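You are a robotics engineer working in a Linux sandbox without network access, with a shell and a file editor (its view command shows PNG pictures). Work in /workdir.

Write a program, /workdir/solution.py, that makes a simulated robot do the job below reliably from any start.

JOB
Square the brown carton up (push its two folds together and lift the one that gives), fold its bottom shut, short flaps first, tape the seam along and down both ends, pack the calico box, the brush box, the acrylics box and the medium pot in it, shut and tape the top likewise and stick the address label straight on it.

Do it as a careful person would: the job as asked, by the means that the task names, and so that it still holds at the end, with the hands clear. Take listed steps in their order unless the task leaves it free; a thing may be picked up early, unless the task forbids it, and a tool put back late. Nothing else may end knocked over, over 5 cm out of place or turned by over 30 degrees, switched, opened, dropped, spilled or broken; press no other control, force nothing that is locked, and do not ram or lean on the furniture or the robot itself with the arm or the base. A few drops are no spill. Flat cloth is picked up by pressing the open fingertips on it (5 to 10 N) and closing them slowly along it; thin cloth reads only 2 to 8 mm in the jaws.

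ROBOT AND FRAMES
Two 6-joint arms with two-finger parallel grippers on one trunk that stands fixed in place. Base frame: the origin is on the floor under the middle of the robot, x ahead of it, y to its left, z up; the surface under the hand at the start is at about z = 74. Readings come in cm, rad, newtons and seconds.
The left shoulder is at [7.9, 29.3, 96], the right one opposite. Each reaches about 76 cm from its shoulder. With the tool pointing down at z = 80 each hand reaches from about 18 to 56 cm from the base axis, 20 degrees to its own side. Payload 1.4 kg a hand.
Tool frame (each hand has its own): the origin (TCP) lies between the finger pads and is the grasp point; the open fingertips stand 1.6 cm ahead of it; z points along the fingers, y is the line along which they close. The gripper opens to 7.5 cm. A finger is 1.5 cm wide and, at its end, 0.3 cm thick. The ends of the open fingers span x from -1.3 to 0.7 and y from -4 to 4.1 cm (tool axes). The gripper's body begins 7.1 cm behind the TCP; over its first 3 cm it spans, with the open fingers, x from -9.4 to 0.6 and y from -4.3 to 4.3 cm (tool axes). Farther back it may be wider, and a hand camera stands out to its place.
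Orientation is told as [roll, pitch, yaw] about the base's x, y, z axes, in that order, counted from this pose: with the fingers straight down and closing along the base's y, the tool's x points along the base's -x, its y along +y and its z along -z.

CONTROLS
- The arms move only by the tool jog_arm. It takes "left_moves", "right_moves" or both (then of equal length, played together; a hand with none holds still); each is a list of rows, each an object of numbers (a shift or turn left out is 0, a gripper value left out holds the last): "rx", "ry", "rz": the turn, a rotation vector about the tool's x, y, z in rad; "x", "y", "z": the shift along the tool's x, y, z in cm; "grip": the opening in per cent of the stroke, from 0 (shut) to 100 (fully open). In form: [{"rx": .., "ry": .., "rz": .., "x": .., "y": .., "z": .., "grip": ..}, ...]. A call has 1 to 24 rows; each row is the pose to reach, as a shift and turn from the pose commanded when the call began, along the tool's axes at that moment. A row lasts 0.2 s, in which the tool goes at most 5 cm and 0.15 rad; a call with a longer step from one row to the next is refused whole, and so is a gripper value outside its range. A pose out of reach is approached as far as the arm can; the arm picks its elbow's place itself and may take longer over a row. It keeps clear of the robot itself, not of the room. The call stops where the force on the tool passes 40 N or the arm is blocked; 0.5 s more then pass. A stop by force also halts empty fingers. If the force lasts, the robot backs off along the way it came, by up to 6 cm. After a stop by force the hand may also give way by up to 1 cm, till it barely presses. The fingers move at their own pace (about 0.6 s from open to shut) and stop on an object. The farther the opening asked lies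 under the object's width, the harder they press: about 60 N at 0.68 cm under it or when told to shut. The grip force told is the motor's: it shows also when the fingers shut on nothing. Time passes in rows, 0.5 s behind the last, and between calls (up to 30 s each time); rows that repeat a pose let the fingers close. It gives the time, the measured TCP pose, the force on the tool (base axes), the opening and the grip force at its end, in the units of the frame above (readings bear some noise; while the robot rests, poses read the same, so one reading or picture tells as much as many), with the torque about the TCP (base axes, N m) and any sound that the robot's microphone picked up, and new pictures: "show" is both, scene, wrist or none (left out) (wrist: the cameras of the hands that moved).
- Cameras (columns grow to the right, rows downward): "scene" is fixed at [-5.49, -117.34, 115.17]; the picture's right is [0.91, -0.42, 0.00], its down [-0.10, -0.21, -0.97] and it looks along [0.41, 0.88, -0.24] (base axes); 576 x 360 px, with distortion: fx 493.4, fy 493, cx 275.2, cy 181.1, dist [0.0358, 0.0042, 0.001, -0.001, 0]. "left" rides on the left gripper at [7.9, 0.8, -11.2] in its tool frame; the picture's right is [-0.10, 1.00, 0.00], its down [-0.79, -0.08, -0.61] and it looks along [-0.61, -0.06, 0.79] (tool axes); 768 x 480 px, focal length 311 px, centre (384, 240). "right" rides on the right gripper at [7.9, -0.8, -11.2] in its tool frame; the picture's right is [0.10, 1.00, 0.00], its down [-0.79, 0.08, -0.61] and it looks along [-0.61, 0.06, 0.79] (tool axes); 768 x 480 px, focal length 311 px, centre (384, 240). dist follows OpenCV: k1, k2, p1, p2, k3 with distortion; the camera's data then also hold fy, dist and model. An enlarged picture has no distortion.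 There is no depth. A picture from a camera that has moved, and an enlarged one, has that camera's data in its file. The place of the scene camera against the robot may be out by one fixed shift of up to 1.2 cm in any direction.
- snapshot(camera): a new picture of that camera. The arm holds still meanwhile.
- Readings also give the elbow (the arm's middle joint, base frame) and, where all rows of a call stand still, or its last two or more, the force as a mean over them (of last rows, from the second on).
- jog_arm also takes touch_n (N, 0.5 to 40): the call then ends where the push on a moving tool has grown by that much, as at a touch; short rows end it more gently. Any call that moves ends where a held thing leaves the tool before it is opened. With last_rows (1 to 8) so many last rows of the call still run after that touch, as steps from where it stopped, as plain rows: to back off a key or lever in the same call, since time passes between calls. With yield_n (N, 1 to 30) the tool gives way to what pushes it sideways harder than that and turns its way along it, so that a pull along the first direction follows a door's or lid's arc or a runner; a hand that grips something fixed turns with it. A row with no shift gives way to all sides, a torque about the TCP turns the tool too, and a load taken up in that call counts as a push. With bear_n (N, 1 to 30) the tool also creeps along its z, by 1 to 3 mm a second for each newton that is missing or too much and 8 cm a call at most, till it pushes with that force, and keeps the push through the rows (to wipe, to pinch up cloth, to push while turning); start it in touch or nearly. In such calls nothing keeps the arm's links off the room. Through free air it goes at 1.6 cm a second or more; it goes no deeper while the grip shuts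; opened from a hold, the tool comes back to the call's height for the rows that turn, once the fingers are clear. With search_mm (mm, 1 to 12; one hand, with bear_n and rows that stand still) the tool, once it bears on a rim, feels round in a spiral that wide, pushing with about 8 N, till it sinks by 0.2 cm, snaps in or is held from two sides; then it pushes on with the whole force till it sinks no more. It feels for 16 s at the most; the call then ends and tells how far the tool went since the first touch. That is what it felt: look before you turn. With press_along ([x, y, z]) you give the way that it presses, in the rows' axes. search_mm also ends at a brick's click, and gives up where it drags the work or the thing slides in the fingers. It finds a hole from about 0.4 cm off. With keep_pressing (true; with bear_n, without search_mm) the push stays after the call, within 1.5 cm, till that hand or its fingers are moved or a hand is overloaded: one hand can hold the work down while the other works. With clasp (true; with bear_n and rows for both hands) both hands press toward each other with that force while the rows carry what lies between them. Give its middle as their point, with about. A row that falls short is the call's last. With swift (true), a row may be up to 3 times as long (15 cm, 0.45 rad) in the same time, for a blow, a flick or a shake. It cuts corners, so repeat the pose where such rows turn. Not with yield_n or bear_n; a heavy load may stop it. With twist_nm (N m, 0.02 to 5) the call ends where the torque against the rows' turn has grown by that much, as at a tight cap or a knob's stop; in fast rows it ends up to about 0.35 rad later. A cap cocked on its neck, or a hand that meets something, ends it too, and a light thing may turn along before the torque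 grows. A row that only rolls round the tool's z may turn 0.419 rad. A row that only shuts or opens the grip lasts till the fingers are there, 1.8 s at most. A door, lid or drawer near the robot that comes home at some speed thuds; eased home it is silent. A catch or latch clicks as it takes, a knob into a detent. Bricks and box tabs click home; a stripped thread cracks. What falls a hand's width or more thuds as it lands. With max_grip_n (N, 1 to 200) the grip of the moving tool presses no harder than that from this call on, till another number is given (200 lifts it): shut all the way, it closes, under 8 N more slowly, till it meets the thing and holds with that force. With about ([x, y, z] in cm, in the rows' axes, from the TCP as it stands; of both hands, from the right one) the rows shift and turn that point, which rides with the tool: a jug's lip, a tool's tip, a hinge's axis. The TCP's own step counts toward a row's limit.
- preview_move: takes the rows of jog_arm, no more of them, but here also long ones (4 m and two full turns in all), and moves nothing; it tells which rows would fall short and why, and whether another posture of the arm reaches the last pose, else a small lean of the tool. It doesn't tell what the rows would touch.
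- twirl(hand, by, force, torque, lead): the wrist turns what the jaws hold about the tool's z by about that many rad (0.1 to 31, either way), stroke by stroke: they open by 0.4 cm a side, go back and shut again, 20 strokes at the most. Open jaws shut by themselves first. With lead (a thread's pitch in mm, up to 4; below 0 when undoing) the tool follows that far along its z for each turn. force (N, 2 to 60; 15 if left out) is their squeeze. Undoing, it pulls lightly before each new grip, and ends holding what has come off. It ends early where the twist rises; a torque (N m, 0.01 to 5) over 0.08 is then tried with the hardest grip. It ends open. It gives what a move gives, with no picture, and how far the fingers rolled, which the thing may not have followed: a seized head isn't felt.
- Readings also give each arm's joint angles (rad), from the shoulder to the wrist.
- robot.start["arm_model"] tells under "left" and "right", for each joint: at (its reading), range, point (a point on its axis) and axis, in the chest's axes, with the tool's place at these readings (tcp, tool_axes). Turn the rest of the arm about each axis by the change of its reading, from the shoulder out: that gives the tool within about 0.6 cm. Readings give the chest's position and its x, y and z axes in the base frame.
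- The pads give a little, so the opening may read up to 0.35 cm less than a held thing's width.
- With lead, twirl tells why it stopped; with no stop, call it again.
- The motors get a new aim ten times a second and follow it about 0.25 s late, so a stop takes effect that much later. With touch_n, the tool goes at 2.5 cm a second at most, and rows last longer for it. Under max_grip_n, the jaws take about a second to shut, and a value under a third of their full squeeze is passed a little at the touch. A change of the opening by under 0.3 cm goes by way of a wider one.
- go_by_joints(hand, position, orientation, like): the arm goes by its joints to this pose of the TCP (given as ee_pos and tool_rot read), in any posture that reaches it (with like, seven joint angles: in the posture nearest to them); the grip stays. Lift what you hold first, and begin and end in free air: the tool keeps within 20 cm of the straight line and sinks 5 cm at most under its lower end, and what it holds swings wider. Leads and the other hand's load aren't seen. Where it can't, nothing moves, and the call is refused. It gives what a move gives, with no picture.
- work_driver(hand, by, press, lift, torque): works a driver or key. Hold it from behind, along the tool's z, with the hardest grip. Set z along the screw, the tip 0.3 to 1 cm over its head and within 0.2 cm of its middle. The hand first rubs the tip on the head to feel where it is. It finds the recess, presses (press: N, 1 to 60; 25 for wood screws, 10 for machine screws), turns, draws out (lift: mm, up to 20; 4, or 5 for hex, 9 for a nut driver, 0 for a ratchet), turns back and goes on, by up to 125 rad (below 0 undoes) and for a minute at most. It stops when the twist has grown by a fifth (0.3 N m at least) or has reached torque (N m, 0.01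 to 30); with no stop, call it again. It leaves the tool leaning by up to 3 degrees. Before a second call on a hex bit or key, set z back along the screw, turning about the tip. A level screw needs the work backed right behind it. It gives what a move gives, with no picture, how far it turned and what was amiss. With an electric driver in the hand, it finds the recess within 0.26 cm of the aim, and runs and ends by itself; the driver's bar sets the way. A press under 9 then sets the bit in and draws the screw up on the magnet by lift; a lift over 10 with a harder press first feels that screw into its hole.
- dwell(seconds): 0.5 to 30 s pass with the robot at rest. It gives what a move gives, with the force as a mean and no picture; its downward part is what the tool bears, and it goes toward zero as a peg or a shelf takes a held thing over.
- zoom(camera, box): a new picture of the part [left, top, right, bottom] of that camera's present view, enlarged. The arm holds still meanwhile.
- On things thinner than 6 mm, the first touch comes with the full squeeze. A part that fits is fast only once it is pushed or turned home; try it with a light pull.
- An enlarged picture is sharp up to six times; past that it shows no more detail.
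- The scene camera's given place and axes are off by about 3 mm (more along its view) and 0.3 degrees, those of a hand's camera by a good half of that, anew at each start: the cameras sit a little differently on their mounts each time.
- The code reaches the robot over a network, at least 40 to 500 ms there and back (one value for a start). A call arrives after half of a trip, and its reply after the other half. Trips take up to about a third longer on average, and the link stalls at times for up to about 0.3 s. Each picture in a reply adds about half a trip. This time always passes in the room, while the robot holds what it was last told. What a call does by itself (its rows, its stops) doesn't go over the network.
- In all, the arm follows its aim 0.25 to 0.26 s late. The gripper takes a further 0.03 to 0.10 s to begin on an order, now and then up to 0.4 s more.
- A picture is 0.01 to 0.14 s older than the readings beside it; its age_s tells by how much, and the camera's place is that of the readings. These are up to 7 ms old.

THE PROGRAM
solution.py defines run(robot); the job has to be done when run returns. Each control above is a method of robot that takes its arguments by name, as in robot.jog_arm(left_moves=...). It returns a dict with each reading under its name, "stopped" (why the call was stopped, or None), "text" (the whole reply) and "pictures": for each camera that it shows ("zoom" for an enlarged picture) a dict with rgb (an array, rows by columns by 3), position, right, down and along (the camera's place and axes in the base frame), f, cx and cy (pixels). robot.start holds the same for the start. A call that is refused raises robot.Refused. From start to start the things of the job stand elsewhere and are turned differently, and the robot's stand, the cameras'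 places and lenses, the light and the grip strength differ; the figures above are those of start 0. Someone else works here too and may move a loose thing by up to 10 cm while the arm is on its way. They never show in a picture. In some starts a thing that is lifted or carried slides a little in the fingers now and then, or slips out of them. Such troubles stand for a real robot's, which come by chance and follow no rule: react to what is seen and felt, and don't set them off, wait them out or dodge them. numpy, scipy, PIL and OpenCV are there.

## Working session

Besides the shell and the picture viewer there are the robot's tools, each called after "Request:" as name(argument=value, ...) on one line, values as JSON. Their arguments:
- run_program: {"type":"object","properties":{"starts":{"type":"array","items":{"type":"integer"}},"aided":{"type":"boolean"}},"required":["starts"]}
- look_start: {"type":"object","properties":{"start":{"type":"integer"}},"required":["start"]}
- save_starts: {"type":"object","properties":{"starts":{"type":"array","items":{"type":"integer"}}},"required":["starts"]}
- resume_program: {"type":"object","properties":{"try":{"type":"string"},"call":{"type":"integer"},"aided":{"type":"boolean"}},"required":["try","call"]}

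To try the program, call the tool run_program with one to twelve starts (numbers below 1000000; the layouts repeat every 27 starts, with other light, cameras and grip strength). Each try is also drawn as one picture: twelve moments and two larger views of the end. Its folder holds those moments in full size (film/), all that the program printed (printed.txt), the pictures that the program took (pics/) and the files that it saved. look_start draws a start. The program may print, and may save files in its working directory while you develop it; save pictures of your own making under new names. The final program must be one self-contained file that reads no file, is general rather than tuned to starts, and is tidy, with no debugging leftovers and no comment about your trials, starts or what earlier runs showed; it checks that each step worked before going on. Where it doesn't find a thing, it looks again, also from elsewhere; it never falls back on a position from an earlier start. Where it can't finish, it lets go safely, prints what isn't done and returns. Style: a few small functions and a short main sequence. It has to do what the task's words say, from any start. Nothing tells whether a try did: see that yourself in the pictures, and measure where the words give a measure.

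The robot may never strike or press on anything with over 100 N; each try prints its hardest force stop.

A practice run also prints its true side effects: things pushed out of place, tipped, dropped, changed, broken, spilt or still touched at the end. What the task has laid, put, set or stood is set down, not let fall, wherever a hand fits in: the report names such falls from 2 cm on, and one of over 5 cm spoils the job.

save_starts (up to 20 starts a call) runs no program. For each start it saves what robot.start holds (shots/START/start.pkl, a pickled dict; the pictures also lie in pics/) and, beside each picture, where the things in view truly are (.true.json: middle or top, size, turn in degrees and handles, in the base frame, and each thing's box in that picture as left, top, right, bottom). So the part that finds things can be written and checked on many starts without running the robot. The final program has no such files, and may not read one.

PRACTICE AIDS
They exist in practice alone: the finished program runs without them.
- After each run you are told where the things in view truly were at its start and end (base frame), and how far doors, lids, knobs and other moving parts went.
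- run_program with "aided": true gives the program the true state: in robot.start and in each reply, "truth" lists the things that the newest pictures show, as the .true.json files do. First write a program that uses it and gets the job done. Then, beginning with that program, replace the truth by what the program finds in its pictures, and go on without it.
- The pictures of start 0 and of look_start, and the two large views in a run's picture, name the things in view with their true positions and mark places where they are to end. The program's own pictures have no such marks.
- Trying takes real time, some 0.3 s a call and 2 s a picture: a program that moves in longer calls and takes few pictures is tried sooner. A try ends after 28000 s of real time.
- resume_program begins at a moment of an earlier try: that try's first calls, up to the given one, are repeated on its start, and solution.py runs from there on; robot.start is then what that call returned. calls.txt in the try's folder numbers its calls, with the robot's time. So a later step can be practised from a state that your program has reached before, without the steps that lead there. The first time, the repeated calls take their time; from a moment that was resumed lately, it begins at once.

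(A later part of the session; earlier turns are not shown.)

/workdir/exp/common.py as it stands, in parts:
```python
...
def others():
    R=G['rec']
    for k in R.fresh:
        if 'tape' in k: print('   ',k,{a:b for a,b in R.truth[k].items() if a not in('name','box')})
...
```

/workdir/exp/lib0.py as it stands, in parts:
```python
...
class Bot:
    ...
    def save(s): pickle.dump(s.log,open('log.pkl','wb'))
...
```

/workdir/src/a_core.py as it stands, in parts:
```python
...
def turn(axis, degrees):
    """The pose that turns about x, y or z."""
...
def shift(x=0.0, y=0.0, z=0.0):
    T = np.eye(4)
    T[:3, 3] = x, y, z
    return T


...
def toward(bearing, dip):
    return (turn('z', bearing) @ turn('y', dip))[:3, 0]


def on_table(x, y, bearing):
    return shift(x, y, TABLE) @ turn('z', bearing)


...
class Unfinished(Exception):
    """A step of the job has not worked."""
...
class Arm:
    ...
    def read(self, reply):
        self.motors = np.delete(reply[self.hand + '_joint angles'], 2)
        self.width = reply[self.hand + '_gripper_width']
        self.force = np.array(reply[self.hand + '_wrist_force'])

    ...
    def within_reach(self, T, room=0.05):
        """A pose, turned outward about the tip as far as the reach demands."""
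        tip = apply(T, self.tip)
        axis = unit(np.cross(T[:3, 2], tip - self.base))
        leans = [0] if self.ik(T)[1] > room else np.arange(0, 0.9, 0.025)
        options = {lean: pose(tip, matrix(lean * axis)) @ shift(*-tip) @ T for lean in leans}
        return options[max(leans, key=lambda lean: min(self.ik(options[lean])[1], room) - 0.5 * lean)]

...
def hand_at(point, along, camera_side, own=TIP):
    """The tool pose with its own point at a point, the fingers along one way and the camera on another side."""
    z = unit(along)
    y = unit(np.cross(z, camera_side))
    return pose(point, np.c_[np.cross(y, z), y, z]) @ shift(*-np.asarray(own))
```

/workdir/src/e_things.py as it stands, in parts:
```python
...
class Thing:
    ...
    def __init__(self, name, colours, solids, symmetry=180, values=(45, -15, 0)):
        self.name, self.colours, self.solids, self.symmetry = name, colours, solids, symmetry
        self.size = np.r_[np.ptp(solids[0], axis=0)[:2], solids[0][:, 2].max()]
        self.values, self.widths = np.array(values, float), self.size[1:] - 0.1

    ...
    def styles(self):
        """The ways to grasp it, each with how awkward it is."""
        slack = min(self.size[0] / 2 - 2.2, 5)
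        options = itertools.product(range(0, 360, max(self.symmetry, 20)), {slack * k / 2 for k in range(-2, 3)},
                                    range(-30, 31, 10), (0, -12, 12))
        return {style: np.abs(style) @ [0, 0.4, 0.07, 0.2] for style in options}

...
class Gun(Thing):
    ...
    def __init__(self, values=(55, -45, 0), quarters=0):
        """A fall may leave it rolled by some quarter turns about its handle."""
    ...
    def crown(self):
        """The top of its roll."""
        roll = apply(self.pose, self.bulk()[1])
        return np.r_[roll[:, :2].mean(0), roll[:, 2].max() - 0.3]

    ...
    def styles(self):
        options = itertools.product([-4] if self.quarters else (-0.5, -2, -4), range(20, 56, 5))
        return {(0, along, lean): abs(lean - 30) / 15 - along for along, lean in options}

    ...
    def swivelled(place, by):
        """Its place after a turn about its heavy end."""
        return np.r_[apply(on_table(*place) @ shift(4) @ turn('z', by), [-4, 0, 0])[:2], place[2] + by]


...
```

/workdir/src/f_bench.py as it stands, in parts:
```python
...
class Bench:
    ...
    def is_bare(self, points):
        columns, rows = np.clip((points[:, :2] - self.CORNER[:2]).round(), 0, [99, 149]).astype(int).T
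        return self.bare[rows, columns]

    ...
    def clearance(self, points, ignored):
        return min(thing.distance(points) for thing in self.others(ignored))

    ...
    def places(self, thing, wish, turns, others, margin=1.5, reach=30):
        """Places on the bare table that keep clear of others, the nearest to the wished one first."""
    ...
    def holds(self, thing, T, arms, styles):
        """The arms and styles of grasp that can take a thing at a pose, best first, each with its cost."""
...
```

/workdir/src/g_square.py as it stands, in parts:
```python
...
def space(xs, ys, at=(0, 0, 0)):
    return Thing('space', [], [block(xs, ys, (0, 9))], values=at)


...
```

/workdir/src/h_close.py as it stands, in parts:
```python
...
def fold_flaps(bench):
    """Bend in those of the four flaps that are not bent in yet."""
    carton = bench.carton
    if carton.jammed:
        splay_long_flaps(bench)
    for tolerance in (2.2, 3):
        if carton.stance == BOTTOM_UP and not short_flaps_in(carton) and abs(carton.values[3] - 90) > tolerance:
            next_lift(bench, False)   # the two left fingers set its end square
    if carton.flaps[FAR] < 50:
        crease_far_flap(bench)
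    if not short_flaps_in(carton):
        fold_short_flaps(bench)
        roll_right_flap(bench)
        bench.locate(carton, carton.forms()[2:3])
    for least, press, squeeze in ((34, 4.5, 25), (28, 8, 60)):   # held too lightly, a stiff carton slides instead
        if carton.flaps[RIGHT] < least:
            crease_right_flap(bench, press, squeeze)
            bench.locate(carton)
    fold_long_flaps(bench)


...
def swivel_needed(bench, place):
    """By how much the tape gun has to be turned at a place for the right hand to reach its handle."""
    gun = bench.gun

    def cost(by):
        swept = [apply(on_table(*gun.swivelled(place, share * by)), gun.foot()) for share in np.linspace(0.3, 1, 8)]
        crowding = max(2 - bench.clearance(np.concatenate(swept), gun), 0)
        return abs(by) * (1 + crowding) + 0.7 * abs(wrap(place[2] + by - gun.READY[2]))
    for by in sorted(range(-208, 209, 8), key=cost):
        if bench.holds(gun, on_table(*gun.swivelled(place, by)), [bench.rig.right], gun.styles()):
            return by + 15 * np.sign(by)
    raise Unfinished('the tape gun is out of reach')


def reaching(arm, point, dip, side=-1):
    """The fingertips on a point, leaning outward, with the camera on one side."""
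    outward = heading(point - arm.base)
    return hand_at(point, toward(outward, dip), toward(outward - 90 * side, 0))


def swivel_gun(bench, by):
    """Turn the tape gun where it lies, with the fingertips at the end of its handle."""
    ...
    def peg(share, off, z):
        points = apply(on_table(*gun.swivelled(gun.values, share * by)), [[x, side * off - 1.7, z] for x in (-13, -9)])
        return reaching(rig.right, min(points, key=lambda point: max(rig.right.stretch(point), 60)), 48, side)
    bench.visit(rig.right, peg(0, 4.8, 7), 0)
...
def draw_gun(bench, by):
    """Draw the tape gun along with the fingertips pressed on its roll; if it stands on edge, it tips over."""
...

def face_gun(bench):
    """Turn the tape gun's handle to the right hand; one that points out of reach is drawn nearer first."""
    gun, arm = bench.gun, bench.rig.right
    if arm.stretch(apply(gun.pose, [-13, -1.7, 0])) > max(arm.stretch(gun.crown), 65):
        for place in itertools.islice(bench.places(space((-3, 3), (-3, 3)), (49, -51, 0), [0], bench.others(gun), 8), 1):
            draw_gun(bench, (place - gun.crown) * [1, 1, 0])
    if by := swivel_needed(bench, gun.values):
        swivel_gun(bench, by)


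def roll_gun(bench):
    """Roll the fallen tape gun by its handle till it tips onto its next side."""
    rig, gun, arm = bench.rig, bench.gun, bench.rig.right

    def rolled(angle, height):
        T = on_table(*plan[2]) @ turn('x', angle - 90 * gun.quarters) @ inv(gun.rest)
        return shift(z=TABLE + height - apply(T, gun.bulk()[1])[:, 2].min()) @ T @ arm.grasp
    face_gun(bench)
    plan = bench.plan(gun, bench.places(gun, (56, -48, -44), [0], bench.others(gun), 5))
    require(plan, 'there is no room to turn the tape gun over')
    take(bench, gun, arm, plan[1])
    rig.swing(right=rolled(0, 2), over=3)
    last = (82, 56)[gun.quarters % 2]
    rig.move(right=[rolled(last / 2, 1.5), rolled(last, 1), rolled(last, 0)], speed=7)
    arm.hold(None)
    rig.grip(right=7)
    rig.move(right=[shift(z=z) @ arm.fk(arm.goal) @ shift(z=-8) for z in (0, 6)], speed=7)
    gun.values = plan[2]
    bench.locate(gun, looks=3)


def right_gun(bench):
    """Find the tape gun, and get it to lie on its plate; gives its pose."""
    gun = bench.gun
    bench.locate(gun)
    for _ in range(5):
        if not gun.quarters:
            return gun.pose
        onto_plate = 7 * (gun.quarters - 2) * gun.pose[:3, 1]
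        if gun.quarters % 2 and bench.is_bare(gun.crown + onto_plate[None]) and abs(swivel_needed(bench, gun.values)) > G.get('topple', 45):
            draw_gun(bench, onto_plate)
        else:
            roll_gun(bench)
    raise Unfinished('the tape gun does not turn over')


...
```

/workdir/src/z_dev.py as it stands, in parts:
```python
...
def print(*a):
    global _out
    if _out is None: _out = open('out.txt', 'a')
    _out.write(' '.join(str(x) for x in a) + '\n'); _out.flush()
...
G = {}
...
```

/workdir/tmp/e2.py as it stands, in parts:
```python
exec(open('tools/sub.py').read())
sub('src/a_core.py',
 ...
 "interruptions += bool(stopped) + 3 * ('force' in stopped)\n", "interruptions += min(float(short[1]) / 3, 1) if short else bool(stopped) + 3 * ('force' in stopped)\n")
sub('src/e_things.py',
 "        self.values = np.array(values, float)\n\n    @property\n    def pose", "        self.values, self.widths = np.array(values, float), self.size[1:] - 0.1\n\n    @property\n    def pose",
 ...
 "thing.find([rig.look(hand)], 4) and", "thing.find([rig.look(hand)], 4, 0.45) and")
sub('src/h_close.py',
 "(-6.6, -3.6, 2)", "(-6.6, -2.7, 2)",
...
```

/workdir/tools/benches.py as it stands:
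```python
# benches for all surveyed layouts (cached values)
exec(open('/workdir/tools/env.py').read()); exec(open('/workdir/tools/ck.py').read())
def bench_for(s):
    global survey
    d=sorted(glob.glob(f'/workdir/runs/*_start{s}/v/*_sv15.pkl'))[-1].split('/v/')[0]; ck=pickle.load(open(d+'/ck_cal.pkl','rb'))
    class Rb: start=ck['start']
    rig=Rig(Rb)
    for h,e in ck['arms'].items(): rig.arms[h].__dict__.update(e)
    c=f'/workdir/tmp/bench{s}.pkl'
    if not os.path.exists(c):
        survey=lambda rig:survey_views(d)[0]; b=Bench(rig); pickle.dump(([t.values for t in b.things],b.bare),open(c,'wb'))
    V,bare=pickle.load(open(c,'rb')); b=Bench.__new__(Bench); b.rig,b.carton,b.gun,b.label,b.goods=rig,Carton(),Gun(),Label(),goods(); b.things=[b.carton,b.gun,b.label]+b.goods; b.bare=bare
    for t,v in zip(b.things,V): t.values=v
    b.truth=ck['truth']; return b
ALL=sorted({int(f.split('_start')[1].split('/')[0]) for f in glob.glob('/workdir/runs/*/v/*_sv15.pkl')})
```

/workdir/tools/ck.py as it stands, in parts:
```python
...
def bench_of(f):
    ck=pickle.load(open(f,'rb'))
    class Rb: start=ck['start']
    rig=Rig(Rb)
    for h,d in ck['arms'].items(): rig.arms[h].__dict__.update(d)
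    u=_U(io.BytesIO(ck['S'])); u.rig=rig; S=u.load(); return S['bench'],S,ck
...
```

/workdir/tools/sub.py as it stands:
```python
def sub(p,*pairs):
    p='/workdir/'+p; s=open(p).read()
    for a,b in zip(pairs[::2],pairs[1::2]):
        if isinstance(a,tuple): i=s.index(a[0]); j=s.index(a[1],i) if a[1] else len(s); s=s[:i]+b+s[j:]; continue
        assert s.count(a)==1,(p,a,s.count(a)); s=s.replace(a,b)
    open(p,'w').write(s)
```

```bash
cd /workdir && ls runs/129_start243; sed -n 5,11p src/z_dev.py; cat lg; for s in 243 240 242 196 4 6 10 15 18 21 25; do echo "#### $s"; cat runs/129_start$s/*.txt | grep -E '^(>>|<<|==|Mishap|GAVE|EXC|setup|   at)'  | sed -n '/== folded/,$p' | sed -E 's/true //; s/^(>> [a-z_]+ \[[^t]*\]) \[[0-9].*/\1/; s/\. /  /g; s/ +/ /g; s/_gun//g; s/the tape gun //' | tr '\n' '|' | sed 's/|<</ </g; s/|==/\n==/g' | cut -c1-600; echo; done
```

```text
calls.txt
ck_cal.pkl
ck_folded.pkl
ck_room.pkl
ck_square.pkl
film
film.png
log.pkl
out.txt
pics
printed.txt
solution.py
v
np.set_printoptions(precision=1, suppress=True, linewidth=220)
_out = None
def print(*a):
    global _out
    if _out is None: _out = open('out.txt', 'a')
    _out.write(' '.join(str(x) for x in a) + '\n'); _out.flush()
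class Rec:
#!/bin/bash
# ./lg run_start from to [width]
cd /workdir; python3 - "$@" <<'P'
import sys,re
d,a,b=sys.argv[1].replace(':','_start'),int(sys.argv[2]),int(sys.argv[3]); w=int(sys.argv[4]) if len(sys.argv)>4 else 135; n=0; h=''
for l in open(f'runs/{d}/out.txt'):
    m=re.search(r'\[(\d+)\]',l); n=int(m[1]) if m else n
    if not a<=n<=b: continue
    m=re.match(r'\s+\[\d+\] !! heard: ([a-z, ]*)$',l)
    if m: h+=f' <{m[1]}>'; continue
    print(l.rstrip()[:w]+h); h=''
P
#### 243
== folded|>> draw [[-20.8, -3.4, -0.0]] < [45.5, -51.6, 76.9] y-7.0 t0 est [ 45 -52 -7.] q0|>> swivel [167.3] < [59.5, -48.7, 76.9] y103.0 t0 est [ 59 -49 105.] q0|>> draw [[6.5, -2.6, -0.0]] < [66.8, -51.8, 76.9] y103.0 t0 est [ 67 -52 102.] q0
== A [66.8, -51.8, 76.9] y103.0 t0 est [ 67 -52 102.] q0|>> draw [[-16.0, -2.3, -0.0]] < [50.6, -54.8, 76.9] y95.0 t0 est [ 50 -55 95.] q0|>> swivel [-55] < [48.1, -57.7, 76.9] y15.0 t0 est [ 48 -58 15.] q0
== dropped at key 4 [66.2, -46.6, 76.7] y171.0 t176 est [ 57 -43 43.] q0|>> roll []|>> draw [[-13.6, -5.9, -0.0]] < [53.9, -52.2, 76.7] y-175.0 t176 est [ 54 -56 184.] q2|>> swivel [-159]|Mishap: is not to be found.| at [220] take>ready>right>wrapf>roll>face>wrapf>swivel>locate|Mishap: is not to be found.| at [238] take>ready>right>locate|Mishap: is not to be found.| at [256] take>ready>right>locate|Mishap: is not to be found.| at [274] take>ready>right>locate|Mishap: is not to be found.| at [292] take>ready>right>locate|EXC Abort() experiment:2330 > persevere:2095 > note_mishap:2237|

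#### 240
== folded|>> draw [[-18.7, 5.2, -0.0]] < [46.3, -53.3, 76.9] y26.0 t0 est [ 46 -53 26.] q0|>> swivel [133.9] < [57.9, -50.6, 76.9] y120.0 t0 est [ 58 -50 121.] q0|>> draw [[9.2, -0.2, -0.0]] < [68.4, -50.9, 76.9] y123.0 t0 est [ 68 -51 122.] q0
== A [68.4, -50.9, 76.9] y123.0 t0 est [ 68 -51 122.] q0|>> draw [[-16.5, -2.8, -0.0]] < [51.3, -54.4, 76.9] y114.0 t0 est [ 51 -54 114.] q0|>> swivel [-71] < [43.8, -58.1, 76.9] y31.0 t0 est [ 43 -58 32.] q0
== dropped at key 4 [63.5, -47.0, 76.7] y-169.0 t176 est [ 57 -43 40.] q0|>> roll []|>> draw [[-10.4, -4.4, -0.0]] < [53.9, -52.3, 76.7] y-176.0 t176 est [ 54 -56 184.] q2|>> swivel [-159] < [48.0, -64.6, 76.7] y-1.0 t174 est [ 48 -61 -2.] q2|Mishap: is not in the fingers.| at [238] take>ready>right>wrapf>roll>swing>send>_check>check_load|>> roll [] < [54.0, -43.9, 78.9] y-35.0 t90 est [ 55 -43 -38.] q3|>> draw [[4.3, 5.5, 0.0]] < [58.0, -36.2, 76.7] y-25.0 t176 est [ 59 -33 -25.] q2|>> roll [] < [53.8, -44.2, 78.9] y-36.0 t90 est [ 54 -43 -36.] q1|>> draw [[-4.1, -5.6, -0.0]] < [49.7, -49.0, 
== dropped at key 5 [63.2, -32.8, 79.6] y-174.0 t90 est [ 60 -36 41.] q0|>> draw [[-0.9, 6.9, -0.0]] < [60.9, -27.9, 76.9] y169.0 t0 est [ 61 -28 170.] q0|>> draw [[-8.0, -22.6, -0.0]] < [53.2, -49.8, 76.9] y-167.0 t0 est [ 53 -50 193.] q0|>> swivel [-143]|Mishap: is not to be found.| at [420] ready>face>wrapf>swivel>locate|Mishap: is not to be found.| at [438] ready>right>locate|Mishap: is not to be found.| at [456] ready>right>locate|Mishap: is not to be found.| at [474] ready>right>locate|EXC Abort() experiment:2337 > persevere:2095 > note_mishap:2237|

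#### 242
== folded|>> draw [[-15.2, 1.4, -0.0]] < [46.3, -53.0, 76.9] y20.0 t0 est [ 46 -53 19.] q0|>> swivel [140.6] < [58.4, -51.4, 76.9] y120.0 t0 est [ 58 -51 120.] q0|>> draw [[8.6, 0.6, -0.0]] < [68.0, -51.0, 76.9] y122.0 t0 est [ 68 -51 121.] q0
== A [68.0, -51.0, 76.9] y122.0 t0 est [ 68 -51 121.] q0|>> draw [[-16.0, -2.9, -0.0]] < [52.8, -53.2, 76.9] y127.0 t0 est [ 53 -53 126.] q0|>> swivel [-79] < [44.7, -57.7, 76.9] y38.0 t0 est [ 44 -57 38.] q0
== dropped at key 4 [62.7, -32.3, 76.9] y170.0 t0 est [ 57 -43 41.] q0|>> draw [[-9.6, -18.3, -0.0]] < [52.8, -45.3, 76.9] y-153.0 t0 est [ 53 -45 206.] q0|>> swivel [-143] < [43.5, -53.8, 76.9] y77.0 t0 est [ 43 -53 77.] q0|Mishap: cannot be laid ready.| at [218] take>ready|>> swivel [-23] < [44.0, -54.7, 76.9] y41.0 t0 est [ 44 -54 41.] q0
== dropped at key 3 [62.4, -51.3, 78.9] y173.0 t90 est [ 54 -47 42.] q0|>> draw [[1.0, 6.9, -0.0]] < [63.6, -42.3, 76.9] y168.0 t0 est [ 63 -42 168.] q0|>> draw [[-10.7, -8.7, -0.0]] < [53.2, -50.9, 76.9] y173.0 t0 est [ 53 -51 172.] q0|>> swivel [-119] < [41.7, -59.6, 76.9] y56.0 t0 est [ 41 -59 56.] q0
== last True [58.2, -49.6, 76.9] y42.0 t0 est [ 58 -49 42.] q0|

#### 196
== folded|>> draw [[-20.6, 4.6, -0.0]] < [45.6, -51.4, 76.9] y4.0 t0 est [ 46 -51 4.] q0|>> swivel [155.8] < [58.7, -49.3, 76.9] y114.0 t0 est [ 59 -49 115.] q0|>> draw [[7.9, -1.5, -0.0]] < [67.6, -51.1, 76.9] y114.0 t0 est [ 67 -52 114.] q0
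== A [67.6, -51.1, 76.9] y114.0 t0 est [ 67 -52 114.] q0|>> draw [[-16.2, -2.3, -0.0]] < [51.4, -53.8, 76.9] y107.0 t0 est [ 52 -54 107.] q0|>> swivel [-71] < [44.6, -56.7, 76.9] y20.0 t0 est [ 45 -57 21.] q0
== dropped at key 4 [66.7, -52.9, 76.7] y-162.0 t176 est [ 57 -43 42.] q0|>> roll []|>> draw [[-13.8, 2.5, -0.0]] < [53.2, -50.5, 76.9] y-165.0 t180 est [ 54 -54 194.] q2|>> swivel [-167] < [47.9, -63.5, 76.7] y-1.0 t174 est [ 48 -60 -2.] q0 < [54.4, -51.8, 78.9] y-53.0 t90 est [ 56 -50 -53.] q1|>> draw [[-5.6, -4.2, -0.0]] < [48.9, -55.2, 76.9] y-64.0 t0 est [ 49 -55 -63.] q0
== dropped at key 5 [63.5, -41.6, 76.7] y-165.0 t176 est [ 60 -36 41.] q0|>> roll []|>> draw [[-10.7, -9.4, -0.0]] < [53.4, -51.8, 76.9] y-170.0 t180 est [ 54 -55 189.] q2|>> swivel [-167] < [47.5, -64.2, 76.7] y-5.0 t174 est [ 48 -61 -7.] q2 < [53.7, -44.0, 78.9] y-39.0 t90 est [ 54 -42 -39.] q1|>> draw [[-4.4, -5.4, -0.0]] < [49.3, -50.5, 76.9] y-42.0 t0 est [ 49 -51 -42.] q0
== last True [56.1, -50.1, 76.9] y42.0 t0 est [ 56 -50 42.] q0|

#### 4
== folded|>> draw [[-22.7, 10.5, -0.0]] < [49.2, -54.0, 76.9] y23.0 t0 est [ 49 -54 23.] q0|>> swivel [137.3] < [62.6, -49.1, 76.9] y103.0 t0 est [ 62 -49 104.] q0|>> draw [[4.0, -2.3, -0.0]] < [67.3, -52.2, 76.9] y101.0 t0 est [ 67 -52 102.] q0
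== A [67.3, -52.2, 76.9] y101.0 t0 est [ 67 -52 102.] q0|>> draw [[-16.3, -2.4, -0.0]] < [55.4, -51.1, 76.9] y138.0 t0 est [ 55 -51 137.] q0|>> swivel [-103] < [44.2, -55.1, 76.9] y21.0 t0 est [ 44 -55 21.] q0
== dropped at key 4 [63.7, -53.0, 76.7] y174.0 t176 est [ 57 -43 43.] q0|>> roll []|>> draw [[-11.0, 0.7, -0.0]] < [53.7, -52.7, 76.7] y172.0 t176 est [ 53 -56 171.] q2|>> swivel [-143] < [48.2, -65.2, 76.7] y-6.0 t174 est [ 48 -62 -9.] q2 < [53.1, -43.8, 78.9] y-36.0 t90 est [ 53 -42 -36.] q1|>> draw [[-4.2, -5.6, -0.0]] < [48.7, -49.8, 76.9] y-50.0 t0 est [ 48 -50 -50.] q0|Mishap: does not come down.| at [281] take>ready>carry>put_down|Mishap: does not come down.| at [306] take>ready>carry>put_down
== dropped at key 3 [59.4, -57.1, 78.9] y140.0 t90 est [ 54 -47 42.] q0|>> draw [[4.5, 5.4, -0.0]] < [64.1, -52.9, 76.9] y128.0 t0 est [ 64 -53 128.] q0|>> draw [[-11.7, -0.3, -0.0]] < [52.6, -53.5, 76.9] y124.0 t0 est [ 52 -54 124.] q0|>> swivel [-87] < [44.1, -58.0, 76.9] y11.0 t0 est [ 44 -58 11.] q0
== last True [56.1, -49.7, 76.9] y44.0 t0 est [ 56 -50 43.] q0|

#### 6
== folded|>> draw [[-26.6, 2.4, -0.0]] < [48.3, -52.4, 76.9] y18.0 t0 est [ 48 -52 18.] q0|>> swivel [142.0] < [60.5, -49.7, 76.9] y116.0 t0 est [ 60 -50 117.] q0|>> draw [[6.3, -1.2, -0.0]] < [67.9, -51.3, 76.9] y117.0 t0 est [ 68 -51 116.] q0
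== A [67.9, -51.3, 76.9] y117.0 t0 est [ 68 -51 116.] q0|>> draw [[-14.7, -2.5, -0.0]] < [54.0, -53.8, 76.9] y129.0 t0 est [ 54 -54 129.] q0|>> swivel [-95] < [46.9, -59.7, 76.9] y-12.0 t0 est [ 47 -59 -12.] q0
== dropped at key 4 [67.6, -57.1, 76.7] y-155.0 t176 est [ 57 -43 37.] q0|>> roll []|>> draw [[-12.2, 6.5, -0.0]] < [56.4, -50.6, 76.7] y-154.0 t176 est [ 58 -53 206.] q2|>> swivel [71] < [52.7, -47.7, 76.7] y-62.0 t176 est [ 57 -48 302.] q2 < [56.8, -43.7, 78.9] y-50.0 t90 est [ 58 -42 -50.] q1|>> draw [[-5.4, -4.5, -0.0]] < [50.6, -48.8, 76.9] y-56.0 t0 est [ 50 -49 -56.] q0
== dropped at key 3 [61.3, -47.4, 76.9] y38.0 t0 est [ 60 -48 35.] q0
== last True [61.3, -47.4, 76.9] y38.0 t0 est [ 61 -48 37.] q0|

#### 10
== folded|>> draw [[-23.9, 7.0, -0.0]] < [59.3, -55.9, 76.9] y66.0 t0 est [ 58 -55 67.] q0|>> swivel [93.0] < [69.8, -50.5, 76.9] y108.0 t0 est [ 69 -51 106.] q0|>> draw [[-2.9, -0.6, -0.0]] < [68.0, -50.7, 76.9] y122.0 t0 est [ 67 -51 120.] q0
== A [68.0, -50.7, 76.9] y122.0 t0 est [ 67 -51 120.] q0|>> draw [[-15.8, -2.9, -0.0]] < [56.2, -49.1, 76.9] y157.0 t0 est [ 55 -49 156.] q0|>> swivel [-111] < [43.5, -55.8, 76.9] y43.0 t0 est [ 43 -55 43.] q0
== dropped at key 4 [61.8, -45.2, 76.7] y-163.0 t176 est [ 57 -43 41.] q0|>> roll []|>> draw [[-8.1, -5.9, -0.0]] < [54.7, -48.0, 76.7] y-132.0 t176 est [ 56 -50 227.] q2|>> swivel [47] < [52.5, -46.1, 76.7] y-70.0 t176 est [ 56 -45 296.] q2|Mishap: is no longer where it was.| at [236] take>ready>right>wrapf>roll>take|>> roll []|Mishap: stopped in row 6 (right hand): the arm was blocked (hand on something outside); the commanded pose is now the measured one.| at [252] take>ready>right>wrapf>roll>take>move|>> roll []|Mishap: stopped in row 5 (right hand): the arm was blocked (hand on something 

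#### 15
== folded|>> draw [[-17.4, -12.7, -0.0]] < [47.3, -54.4, 76.9] y36.0 t0 est [ 47 -54 36.] q0|>> swivel [124.4] < [58.7, -50.5, 76.9] y126.0 t0 est [ 58 -51 126.] q0|>> draw [[8.5, 0.3, -0.0]] < [68.2, -50.3, 76.9] y127.0 t0 est [ 68 -51 126.] q0
== A [68.2, -50.3, 76.9] y127.0 t0 est [ 68 -51 126.] q0|>> draw [[-16.1, -2.8, -0.0]] < [53.0, -52.6, 76.9] y134.0 t0 est [ 53 -53 134.] q0|>> swivel [-87] < [44.8, -58.5, 76.9] y28.0 t0 est [ 45 -58 28.] q0
== dropped at key 4 [63.4, -53.7, 76.7] y-164.0 t176 est [ 57 -43 41.] q0|>> roll []|>> draw [[-11.5, 3.6, -0.0]] < [52.2, -50.2, 76.9] y-164.0 t180 est [ 53 -53 194.] q2|>> swivel [-159] < [48.6, -61.0, 76.7] y20.0 t174 est [ 47 -58 18.] q2 < [54.5, -43.8, 78.9] y-38.0 t90 est [ 55 -42 -38.] q1|>> draw [[-4.3, -5.5, -0.0]] < [49.9, -49.9, 76.9] y-43.0 t0 est [ 49 -50 -43.] q0
== dropped at key 5 [65.0, -31.0, 78.9] y-175.0 t90 est [ 60 -35 42.] q0|>> draw [[-0.6, 7.0, -0.0]] < [66.0, -24.8, 76.9] y148.0 t0 est [ 66 -25 147.] q0|>> draw [[-13.4, -27.2, -0.0]] < [53.4, -48.9, 76.9] y-163.0 t0 est [ 53 -49 196.] q0|>> swivel [-151]|Mishap: is not to be found.| at [319] ready>face>wrapf>swivel>locate|Mishap: is not to be found.| at [337] ready>right>locate|Mishap: is not to be found.| at [355] ready>right>locate|Mishap: is not to be found.| at [373] ready>right>locate|Mishap: is not to be found.| at [391] ready>right>locate|EXC Abort() experiment:2337 > persevere:2095 

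#### 18
== folded|>> draw [[-19.3, -3.4, -0.0]] < [46.6, -53.0, 76.9] y11.0 t0 est [ 46 -53 11.] q0|>> swivel [149.4] < [58.2, -51.4, 76.9] y127.0 t0 est [ 57 -51 128.] q0|>> draw [[9.6, 0.8, -0.0]] < [68.9, -50.8, 76.9] y127.0 t0 est [ 68 -51 125.] q0
== A [68.9, -50.8, 76.9] y127.0 t0 est [ 68 -51 125.] q0|>> draw [[-14.8, -3.0, -0.0]] < [55.0, -53.1, 76.9] y138.0 t0 est [ 54 -53 137.] q0|>> swivel [-95] < [46.5, -59.0, 76.9] y2.0 t0 est [ 46 -59 2.] q0
== dropped at key 4 [56.4, -48.9, 76.7] y-166.0 t176 est [ 57 -43 42.] q0|>> roll []|>> draw [[-1.6, -2.4, -0.0]] < [55.4, -50.6, 76.7] y-152.0 t176 est [ 56 -53 208.] q2|>> swivel [63] < [52.3, -47.5, 76.7] y-65.0 t176 est [ 55 -46 295.] q2 < [54.4, -45.0, 78.9] y-37.0 t90 est [ 54 -43 -37.] q1|>> draw [[-4.3, -5.6, -0.0]] < [50.0, -50.9, 76.9] y-44.0 t0 est [ 49 -51 -45.] q0
== dropped at key 5 [60.7, -35.4, 76.7] y-149.0 t176 est [ 61 -35 42.] q0|>> roll []|>> draw [[-6.2, -14.7, -0.0]] < [53.0, -45.2, 76.7] y-84.0 t176 est [ 56 -45 276.] q2|Mishap: is no longer where it was.| at [272] ready>right>wrapf>roll>take|>> roll []|Mishap: is no longer where it was.| at [284] ready>right>wrapf>roll>take|>> roll []|Mishap: is no longer where it was.| at [296] ready>right>wrapf>roll>take|>> roll []|Mishap: is no longer where it was.| at [312] ready>right>wrapf>roll>take|>> roll []|Mishap: stopped in row 5 (right hand): the arm was blocked (hand on something outside); the c

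#### 21
== folded|>> draw [[-21.0, 7.3, -0.0]] < [46.2, -52.8, 76.9] y16.0 t0 est [ 46 -53 16.] q0|>> swivel [144.2] < [58.7, -50.6, 76.9] y119.0 t0 est [ 58 -51 119.] q0|>> draw [[8.5, -0.1, -0.0]] < [68.0, -50.6, 76.9] y121.0 t0 est [ 67 -51 119.] q0
== A [68.0, -50.6, 76.9] y121.0 t0 est [ 67 -51 119.] q0|>> draw [[-15.7, -2.9, -0.0]] < [53.0, -53.2, 76.9] y128.0 t0 est [ 52 -53 127.] q0|>> swivel [-87] < [44.2, -57.9, 76.9] y24.0 t0 est [ 44 -58 24.] q0
== dropped at key 4 [68.6, -44.2, 78.9] y167.0 t90 est [ 57 -43 43.] q0|>> draw [[1.9, 6.7, -0.0]] < [70.3, -37.3, 76.9] y139.0 t0 est [ 70 -38 138.] q0|>> draw [[-17.4, -15.2, -0.0]] < [54.5, -48.9, 76.9] y169.0 t0 est [ 54 -49 168.] q0|>> swivel [-119] < [42.7, -57.8, 76.9] y42.0 t0 est [ 42 -58 42.] q0
== dropped at key 3 [62.5, -51.9, 78.9] y161.0 t90 est [ 54 -47 41.] q0|>> draw [[2.3, 6.6, -0.0]] < [64.0, -49.0, 78.9] y166.0 t90 est [ 63 -51 166.] q1|>> draw [[1.7, 6.8, -0.0]] < [67.7, -39.7, 76.9] y143.0 t0 est [ 67 -40 142.] q0|>> draw [[-14.9, -12.7, -0.0]] < [54.4, -50.8, 76.9] y167.0 t0 est [ 54 -51 166.] q0|>> swivel [-119] < [42.9, -59.5, 76.9] y36.0 t0 est [ 43 -59 35.] q0
== last True [57.6, -50.0, 76.9] y42.0 t0 est [ 57 -50 42.] q0|

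#### 25
== folded|>> draw [[-15.5, -3.2, -0.0]] < [45.7, -53.4, 76.9] y21.0 t0 est [ 46 -53 21.] q0|>> swivel [138.8] < [57.9, -51.2, 76.9] y120.0 t0 est [ 57 -51 121.] q0|>> draw [[9.3, 0.2, -0.0]] < [67.7, -51.8, 76.9] y112.0 t0 est [ 68 -52 111.] q0
== A [67.7, -51.8, 76.9] y112.0 t0 est [ 68 -52 111.] q0|>> draw [[-16.4, -2.5, -0.0]] < [53.1, -52.9, 76.9] y136.0 t0 est [ 53 -53 136.] q0|>> swivel [-87] < [43.6, -58.5, 76.9] y39.0 t0 est [ 43 -58 39.] q0
== dropped at key 4 [62.3, -53.3, 76.7] y-159.0 t176 est [ 57 -43 41.] q0|>> roll []|>> draw [[-8.3, 2.1, -0.0]] < [54.8, -51.6, 76.7] y-160.0 t176 est [ 56 -55 199.] q2|>> swivel [71] < [51.6, -48.3, 76.7] y-67.0 t176 est [ 54 -47 293.] q2 < [54.8, -44.8, 78.9] y-41.0 t90 est [ 55 -43 -41.] q1|>> draw [[-4.6, -5.3, -0.0]] < [50.7, -49.9, 76.9] y-51.0 t0 est [ 50 -50 -52.] q0
== dropped at key 5 [62.4, -27.1, 78.9] y-107.0 t90 est [ 61 -36 41.] q0|Mishap: is not to be found.| at [292] ready>right>locate|Mishap: is not to be found.| at [310] ready>right>locate|Mishap: is not to be found.| at [328] ready>right>locate|Mishap: is not to be found.| at [346] ready>right>locate|Mishap: is not to be found.| at [364] ready>right>locate|EXC Abort() experiment:2337 > persevere:2095 > note_mishap:2237|
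```

```bash
cd /workdir && grep -n -m1 -B22 -A3 'Mishap' runs/129_start1/out.txt | cut -c1-150; for s in 243 240 242 4 6 10; do grep -m1 -A0 '\] 77' runs/129_start$s/out.txt | cut -c1-140; done; ./lg 129:243 203 221 130; ./lg 129:25 274 292 130; ./pm 129:243 204 222 5 300; cp tmp/m.png tmp/m1.png; ./pm 129:25 274 293 5 300; python3 -c "
from PIL import Image
a,b=Image.open('tmp/m1.png'),Image.open('tmp/m.png'); c=Image.new('RGB',(a.width,a.height+b.height)); c.paste(a,(0,0)); c.paste(b,(0,a.height)); c.save('tmp/m.png')"
```

```text
28-[115] near l d0,.2,.0 F2,-0,-5 r d.9,-.2,-1.0 F-1,-1,2 | C.0,.4 y-3 W92 F 64 ? 99 0
29-[117] both l d0,.2,-.2 F1,-0,-5 r d-.6,-.5,.2 F0,0,-4 | C.1,.3 y-3 W92 F 92 -0 101 0
30-[118] fork l d-.7,.7,-1.5 F5,-2,-6 | C-.6,.4 y-6 W88 F 92 -0 111 5
31-[119] roll 1.22 l d.7,1.4,1.1 F-10,1,1 r d.4,.8,.4 F-1,-1,-3 | C.5,2.6 y-11 W92 F 103 -0 91 40
32-[120] tip l d-.1,-.2,.3 F2,0,1 | C.3,1.6 y-11 W90 F 90 -0 82 17
33-[121] off l d.2,.2,.6 F-0,-0,-1 | C.3,1.6 y-11 
34-[122] free | C.2,1.6 y-11 W90 F 80 -0 80 16
35-[124] find carton  s0.93 47.0,-14.6,-53.9,89.9 81,-0,80,18 err .4,-.5,0,-.1 90 F 80 -0 80 16
36-[127] pinch 0.26 l d.0,-.3,.1 F-5,0,2 | C-.6,.3 y1 t91  
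37-   [128] !! stopped in row 17 (left hand): blocked
38-[128] 77 l d1.2,2.5,5.9 F5,-1,-0 r d.1,-.4,.2 F-1,1,1 | C-.6,-8.7 y-15 t161  W88 F 68 -0 65 -6
39-[130] open l d.2,-.3,.1 F-4,1,3 | C-4.1,-14.0 y-16 t170  W87 F 63 -1 60 -12
40-[131] off l d.3,-.3,-.4 F-10,3,5 | C-4.9,-11.4 y-4 t150  W87 F 63 -1 60 -13
41-[133] find carton FAILED s0.37 45.7,-15.0,-42.0,89.9 81,-0,80,40 err 7.8,1.8,9.5,2.2 88 F 63 ? 60 -12
42-[135] find carton FAILED s0.11 45.7,-15.0,-42.0,89.9 81,-0,80,40 err 7.8,1.8,9.5,2.2 88 F 63 ? 60 -12
43-[135] find carton FAILED s0.06 45.7,-15.0,-42.0,89.9 81,-0,80,40 err 7.8,1.8,9.5,2.2 88 F 63 ? 60 -12
44-[137] find carton FAILED s0.12 45.7,-15.0,-42.0,89.9 81,-0,80,40 err 7.8,1.8,9.5,2.2 88 F ? ? 60 -12
45-[137] find carton FAILED s0.15 45.7,-15.0,-42.0,89.9 81,-0,80,40 err 7.8,1.8,9.5,2.2 88 F ? ? 60 -12
46-[137] find carton FAILED s0.27 45.7,-15.0,-42.0,89.9 81,-0,80,40 err 7.8,1.8,9.5,2.2 88 F ? ? 60 -12
47-[139] find carton FAILED s0.36 45.7,-15.0,-42.0,89.9 81,-0,80,40 err 7.8,1.8,9.5,2.2 88 F ? ? 60 -12
48-[141] find carton FAILED s0.33 45.7,-15.0,-42.0,89.9 81,-0,80,40 err 7.8,1.8,9.5,2.2 88 F 63 ? 60 -12
49-[141] find carton FAILED s0.43 45.7,-15.0,-42.0,89.9 81,-0,80,40 err 7.8,1.8,9.5,2.2 88 F 63 ? 60 -12
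50:Mishap: the carton is not to be found.
51-   at [141] fold>fold_flaps>locate
52-[149] find carton FAILED s0.16 45.7,-15.0,-42.0,89.9 81,-0,80,40 err 7.8,1.8,9.5,2.2 88 F 63 ? 60 -12
53-[151] find carton FAILED s0.13 45.7,-15.0,-42.0,89.9 81,-0,80,40 err 7.8,1.8,9.5,2.2 88 F ? ? 60 -12
[98] 77 l d.4,2.1,.4 F-2,-2,-5 r d.0,-.3,0 F-0,-0,0 | C-.3,2.9 y1 W92 F 89 -10 88 72
[118] 77 l d.2,.7,-.2 F-3,-0,-7 r d-.2,-.1,.1 F0,0,-1 | C.4,1.4 y2 W92 F 89 -1 88 78
[108] 77 l d-.1,-.1,-.1 F-1,0,-8 r d-.3,-.1,.1 F0,0,-1 | C.6,.7 y0 W92 F 89 0 89 79
[125] 77 l d-.1,.2,0 F1,-0,-8 r d.0,-.3,.2 F1,0,-2 | C.4,.8 y1 W92 F 89 0 88 78
[160] 77 l d.4,1.8,-.2 F5,-2,-1 r d.2,-.3,.2 F-1,1,1 | C1.0,3.5 y4 W92 F 89 -1 88 76
[117] 77 l d-.1,-.3,-.1 F-3,1,-8 r d-.1,-.3,.3 F2,0,-4 | C.4,1.1 y1 W92 F 89 -1 88 79
[206] find tape g  s0.55 53.8,-55.6,184.1  err -.1,-3.4,-.9
   quarters 2 true tilt 176
<< true [53.9, -52.2, 76.7] y-175.0 t176 est [ 54. -56. 184.] q2
>> swivel_gun [-159] true [53.9, -52.2, 76.7] y-175.0 t176 est [ 54. -56. 184.] q2
[212] find tape g FAILED s0.32 46.2,-57.5,25.1  err -3.8,5.0,19.1
[214] find tape g  s0.73 30.5,-63.9,184.5  err -19.5,-1.4,178.5
[216] find tape g FAILED s0.34 46.2,-57.5,25.1  err -3.8,5.0,19.1
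[216] find tape g FAILED s0.44 46.2,-57.5,25.1  err -3.8,5.0,19.1
[216] find tape g FAILED s0.30 46.2,-57.5,25.1  err -3.8,5.0,19.1
[220] find tape g  s0.74 30.6,-63.9,185.2  err -19.4,-1.4,179.2
Mishap: the tape gun is not to be found.
   at [220] take_gun>ready_gun>right_gun>wrapf>roll_gun>face_gun>wrapf>swivel_gun>locate
[275] find tape g  s0.55 59.3,-49.6,43.1  err .1,.1,2.1
== dropped at key 5 true [62.4, -27.1, 78.9] y-107.0 t90 est [ 61. -36.  41.] q0
[284] find tape g FAILED s0.15 60.6,-35.7,41.3  err -1.8,-8.6,148.3
[286] find tape g FAILED s0.38 60.6,-35.7,41.3  err -1.8,-8.6,148.3
[288] find tape g FAILED s0.14 60.6,-35.7,41.3
[288] find tape g FAILED s0.01 60.6,-35.7,41.3
[288] find tape g FAILED s0.00 60.6,-35.7,41.3
[292] find tape g FAILED s0.20 60.6,-35.7,41.3  err -1.8,-8.6,148.3
Mishap: the tape gun is not to be found.
   at [292] ready_gun>right_gun>locate
```

View /workdir/tmp/m.png

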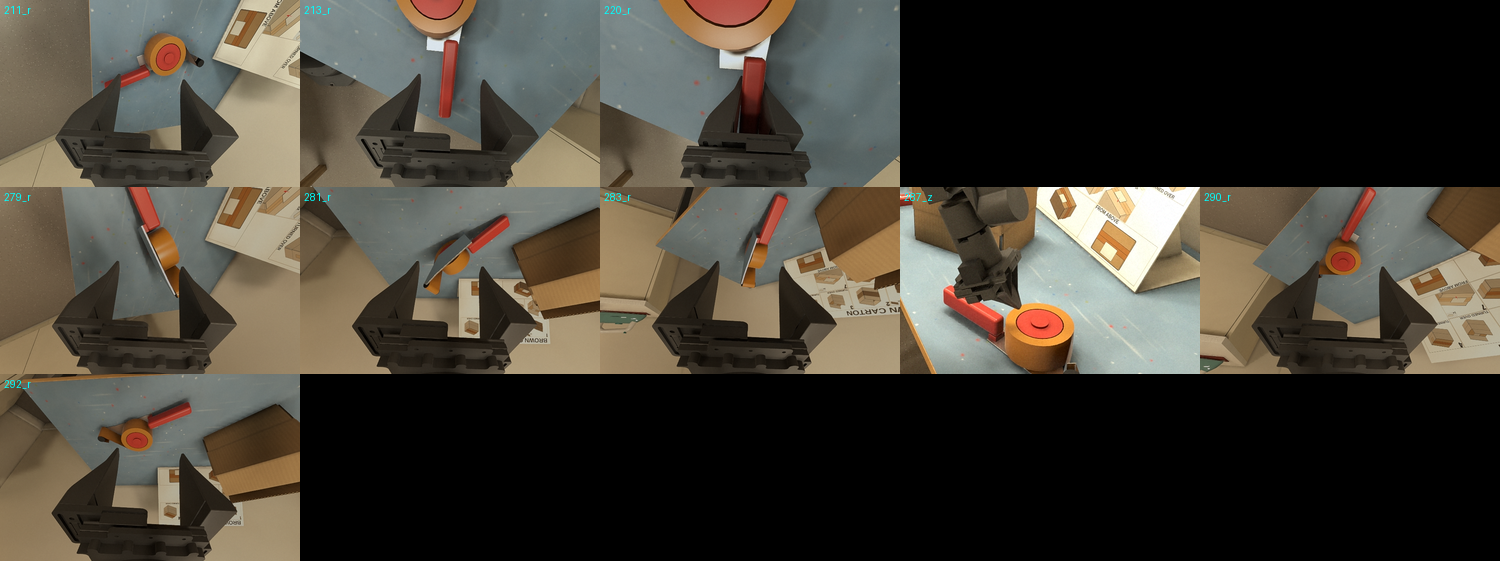

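```bash
cd /workdir && cat > tmp/ed.py <<'E'
exec(open('tools/sub.py').read())
s=open('src/h_close.py').read()
a=s.index('def face_gun'); b=s.index('def roll_gun')
s=s[:a]+'''def face_gun(bench):
    """Turn the tape gun's handle to the right hand; if that is far round, by steps and where there is room."""
    gun = bench.gun
    room = next(bench.places(space((-4, 4), (-4, 4)), (52, -54, 0), [0], bench.others(gun), 8), gun.crown)
    for _ in range(8):
        by, way = swivel_needed(bench, gun.values), (room - gun.crown) * [1, 1, 0]
        if not by:
            return
        if abs(by) > 50 and np.linalg.norm(way) > 3.5:
            draw_gun(bench, way)
        else:
            swivel_gun(bench, by / np.ceil(abs(by) / 75))
    raise Unfinished('the tape gun is out of reach')


'''+s[b:]
open('src/h_close.py','w').write(s)
sub('src/h_close.py','''        if bench.holds(gun, on_table(*gun.swivelled(place, by)), [bench.rig.right], gun.styles()):
            return by + 15 * np.sign(by)
    raise Unfinished('the tape gun is out of reach')
''','''        holds = bench.holds(gun, on_table(*gun.swivelled(place, by)), [bench.rig.right], gun.styles())
        if any(awkwardness < 7 for awkwardness, *_ in holds):
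            return by + 15 * np.sign(by)
    return 180
''',
"60)), 48, side)","60)), 72, side)",
"    return hand_at(point, toward(outward, dip), toward(outward - 90 * side, 0))","    return arm.within_reach(hand_at(point, toward(outward, dip), toward(outward - 90 * side, 0)), 0.3)",
"(28, 8, 60)","(28, 7, 60)",
"""        if gun.quarters % 2 and bench.is_bare(gun.crown + onto_plate[None]) and abs(swivel_needed(bench, gun.values)) > G.get('topple', 45):
""","""        landing = gun.crown + onto_plate[None]
        if gun.quarters % 2 and bench.is_bare(landing) and bench.clearance(landing, gun) > 4:
""")
sub('src/e_things.py',"shift(4) @ turn('z', by), [-4, 0, 0])","shift(6.5, 1) @ turn('z', by), [-6.5, -1, 0])")
E
python3 tmp/ed.py; cat > tmp/t2.py <<'E'
exec(open('tools/benches.py').read())
b=bench_of('runs/129_start10/ck_folded.pkl')[0]; a=b.rig.right
print([(r,round(np.degrees(np.arcsin(-reaching(a,a.base*[1,1,0]+[r,0,76],72)[2,2])))) for r in range(48,74,3)])
for q in (0,2):
    b.gun.__init__((52,-54,0),q); o=[]
    for h in range(-120,241,20):
        b.gun.values=np.array([0,0,h],float); b.gun.values[:2]=np.array([52,-54])-b.gun.crown[:2]; o.append((h,int(swivel_needed(b,b.gun.values))))
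    print(q,o)
for v in ([56,-45,296],[56,-45,276],[57,-48,302],[55,-46,295]):
    b.gun.__init__(v,2); print(v,swivel_needed(b,b.gun.values),[round(h[0],1) for h in b.holds(b.gun,b.gun.pose,[a],b.gun.styles())], b.carton.values.round(0))
for s in (243,240,242,196,4,6,10,15,18,21,25):
    b=bench_of(f'runs/129_start{s}/ck_folded.pkl')[0]; b.gun.__init__(b.gun_place); print(s,swivel_needed(b,b.gun_place),end='; ')
E
time python3 tmp/t2.py; ./lg 129:10 228 252 140; ./lg 129:18 262 273 140
```

```text
[(48, 72), (51, 72), (54, 72), (57, 72), (60, 68), (63, 61), (66, 52), (69, 43), (72, 30)]
0 [(-120, 23), (-100, 31), (-80, 0), (-60, 0), (-40, 0), (-20, 0), (0, 0), (20, 0), (40, 0), (60, -39), (80, -55), (100, -71), (120, -87), (140, -111), (160, -135), (180, -151), (200, 55), (220, 39), (240, 23)]
2 [(-120, 63), (-100, 47), (-80, 31), (-60, 0), (-40, 0), (-20, 0), (0, 0), (20, 0), (40, 0), (60, -23), (80, -39), (100, -63), (120, -87), (140, -119), (160, -143), (180, -167), (200, 71), (220, 55), (240, 63)]
[56, -45, 296] 23 [np.float64(31.3), np.float64(36.1), np.float64(40.4), np.float64(44.9), np.float64(48.8), np.float64(52.1), np.float64(54.8), np.float64(56.9)] [ 46. -15. -38.  91.  92.  42.  96.  55.   1.]
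[56, -45, 276] 47 [np.float64(61.1), np.float64(70.2), np.float64(76.2), np.float64(76.8), np.float64(77.9), np.float64(81.3), np.float64(81.8), np.float64(82.0)] [ 46. -15. -38.  91.  92.  42.  96.  55.   1.]
[57, -48, 302] 0 [np.float64(4.2), np.float64(4.5), np.float64(4.8), np.float64(7.8), np.float64(10.9), np.float64(16.7), np.float64(21.8), np.float64(26.5)] [ 46. -15. -38.  91.  92.  42.  96.  55.   1.]
[55, -46, 295] 23 [np.float64(23.3), np.float64(28.3), np.float64(32.8), np.float64(37.4), np.float64(41.4), np.float64(44.8), np.float64(47.6), np.float64(49.8)] [ 46. -15. -38.  91.  92.  42.  96.  55.   1.]
243 0; 240 -23; 242 0; 196 0; 4 -23; 6 -23; 10 -39; 15 0; 18 0; 21 0; 25 0; [234] find tape g  s0.46 56.0,-45.1,295.8  err 3.5,1.0,5.8
   quarters 2 true tilt 176
<< true [52.5, -46.1, 76.7] y-70.0 t176 est [ 56. -45. 296.] q2
[236] find tape g  s0.43 55.7,-48.4,284.8  err 3.2,-2.3,-5.2
   quarters 2 true tilt 176
Mishap: the tape gun is no longer where it was.
   at [236] take_gun>ready_gun>right_gun>wrapf>roll_gun>take
[244] find carton  s0.73 43.0,-12.8,-51.7,90.3 88,41,88,51 err .5,-.3,-1.1,-.2 90 F 87 38 86 50
[246] find tape g  s0.49 55.2,-47.6,286.4  err 2.7,-1.5,-3.6
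   quarters 2 true tilt 176
>> roll_gun [] true [52.5, -46.1, 76.7] y-70.0 t176 est [ 55. -48. 286.] q2
[248] find tape g  s0.69 55.1,-44.8,288.8  err 2.6,1.3,-1.2
   quarters 2 true tilt 176
   [252] !! stopped in row 6 (right hand): blocked (hand on something outside)
Mishap: stopped in row 6 (right hand): the arm was blocked (hand on something outside); the commanded pose is now the measured one.
   at [252] take_gun>ready_gun>right_gun>wrapf>roll_gun>take>move
[262] drawn r d.7,-.7,.4 F1,-3,-8 | C.3,.4 y-0
[270] find tape g  s0.47 55.9,-44.8,276.0  err 2.9,.4,0
   quarters 2 true tilt 176
<< true [53.0, -45.2, 76.7] y-84.0 t176 est [ 56. -45. 276.] q2
[272] find tape g FAILED s0.19 55.9,-44.8,276.0  err 2.9,.4,0
   quarters 2 true tilt 176
Mishap: the tape gun is no longer where it was.
   at [272] ready_gun>right_gun>wrapf>roll_gun>take
real	0m19.273s
user	0m19.018s
sys	0m0.110s
```

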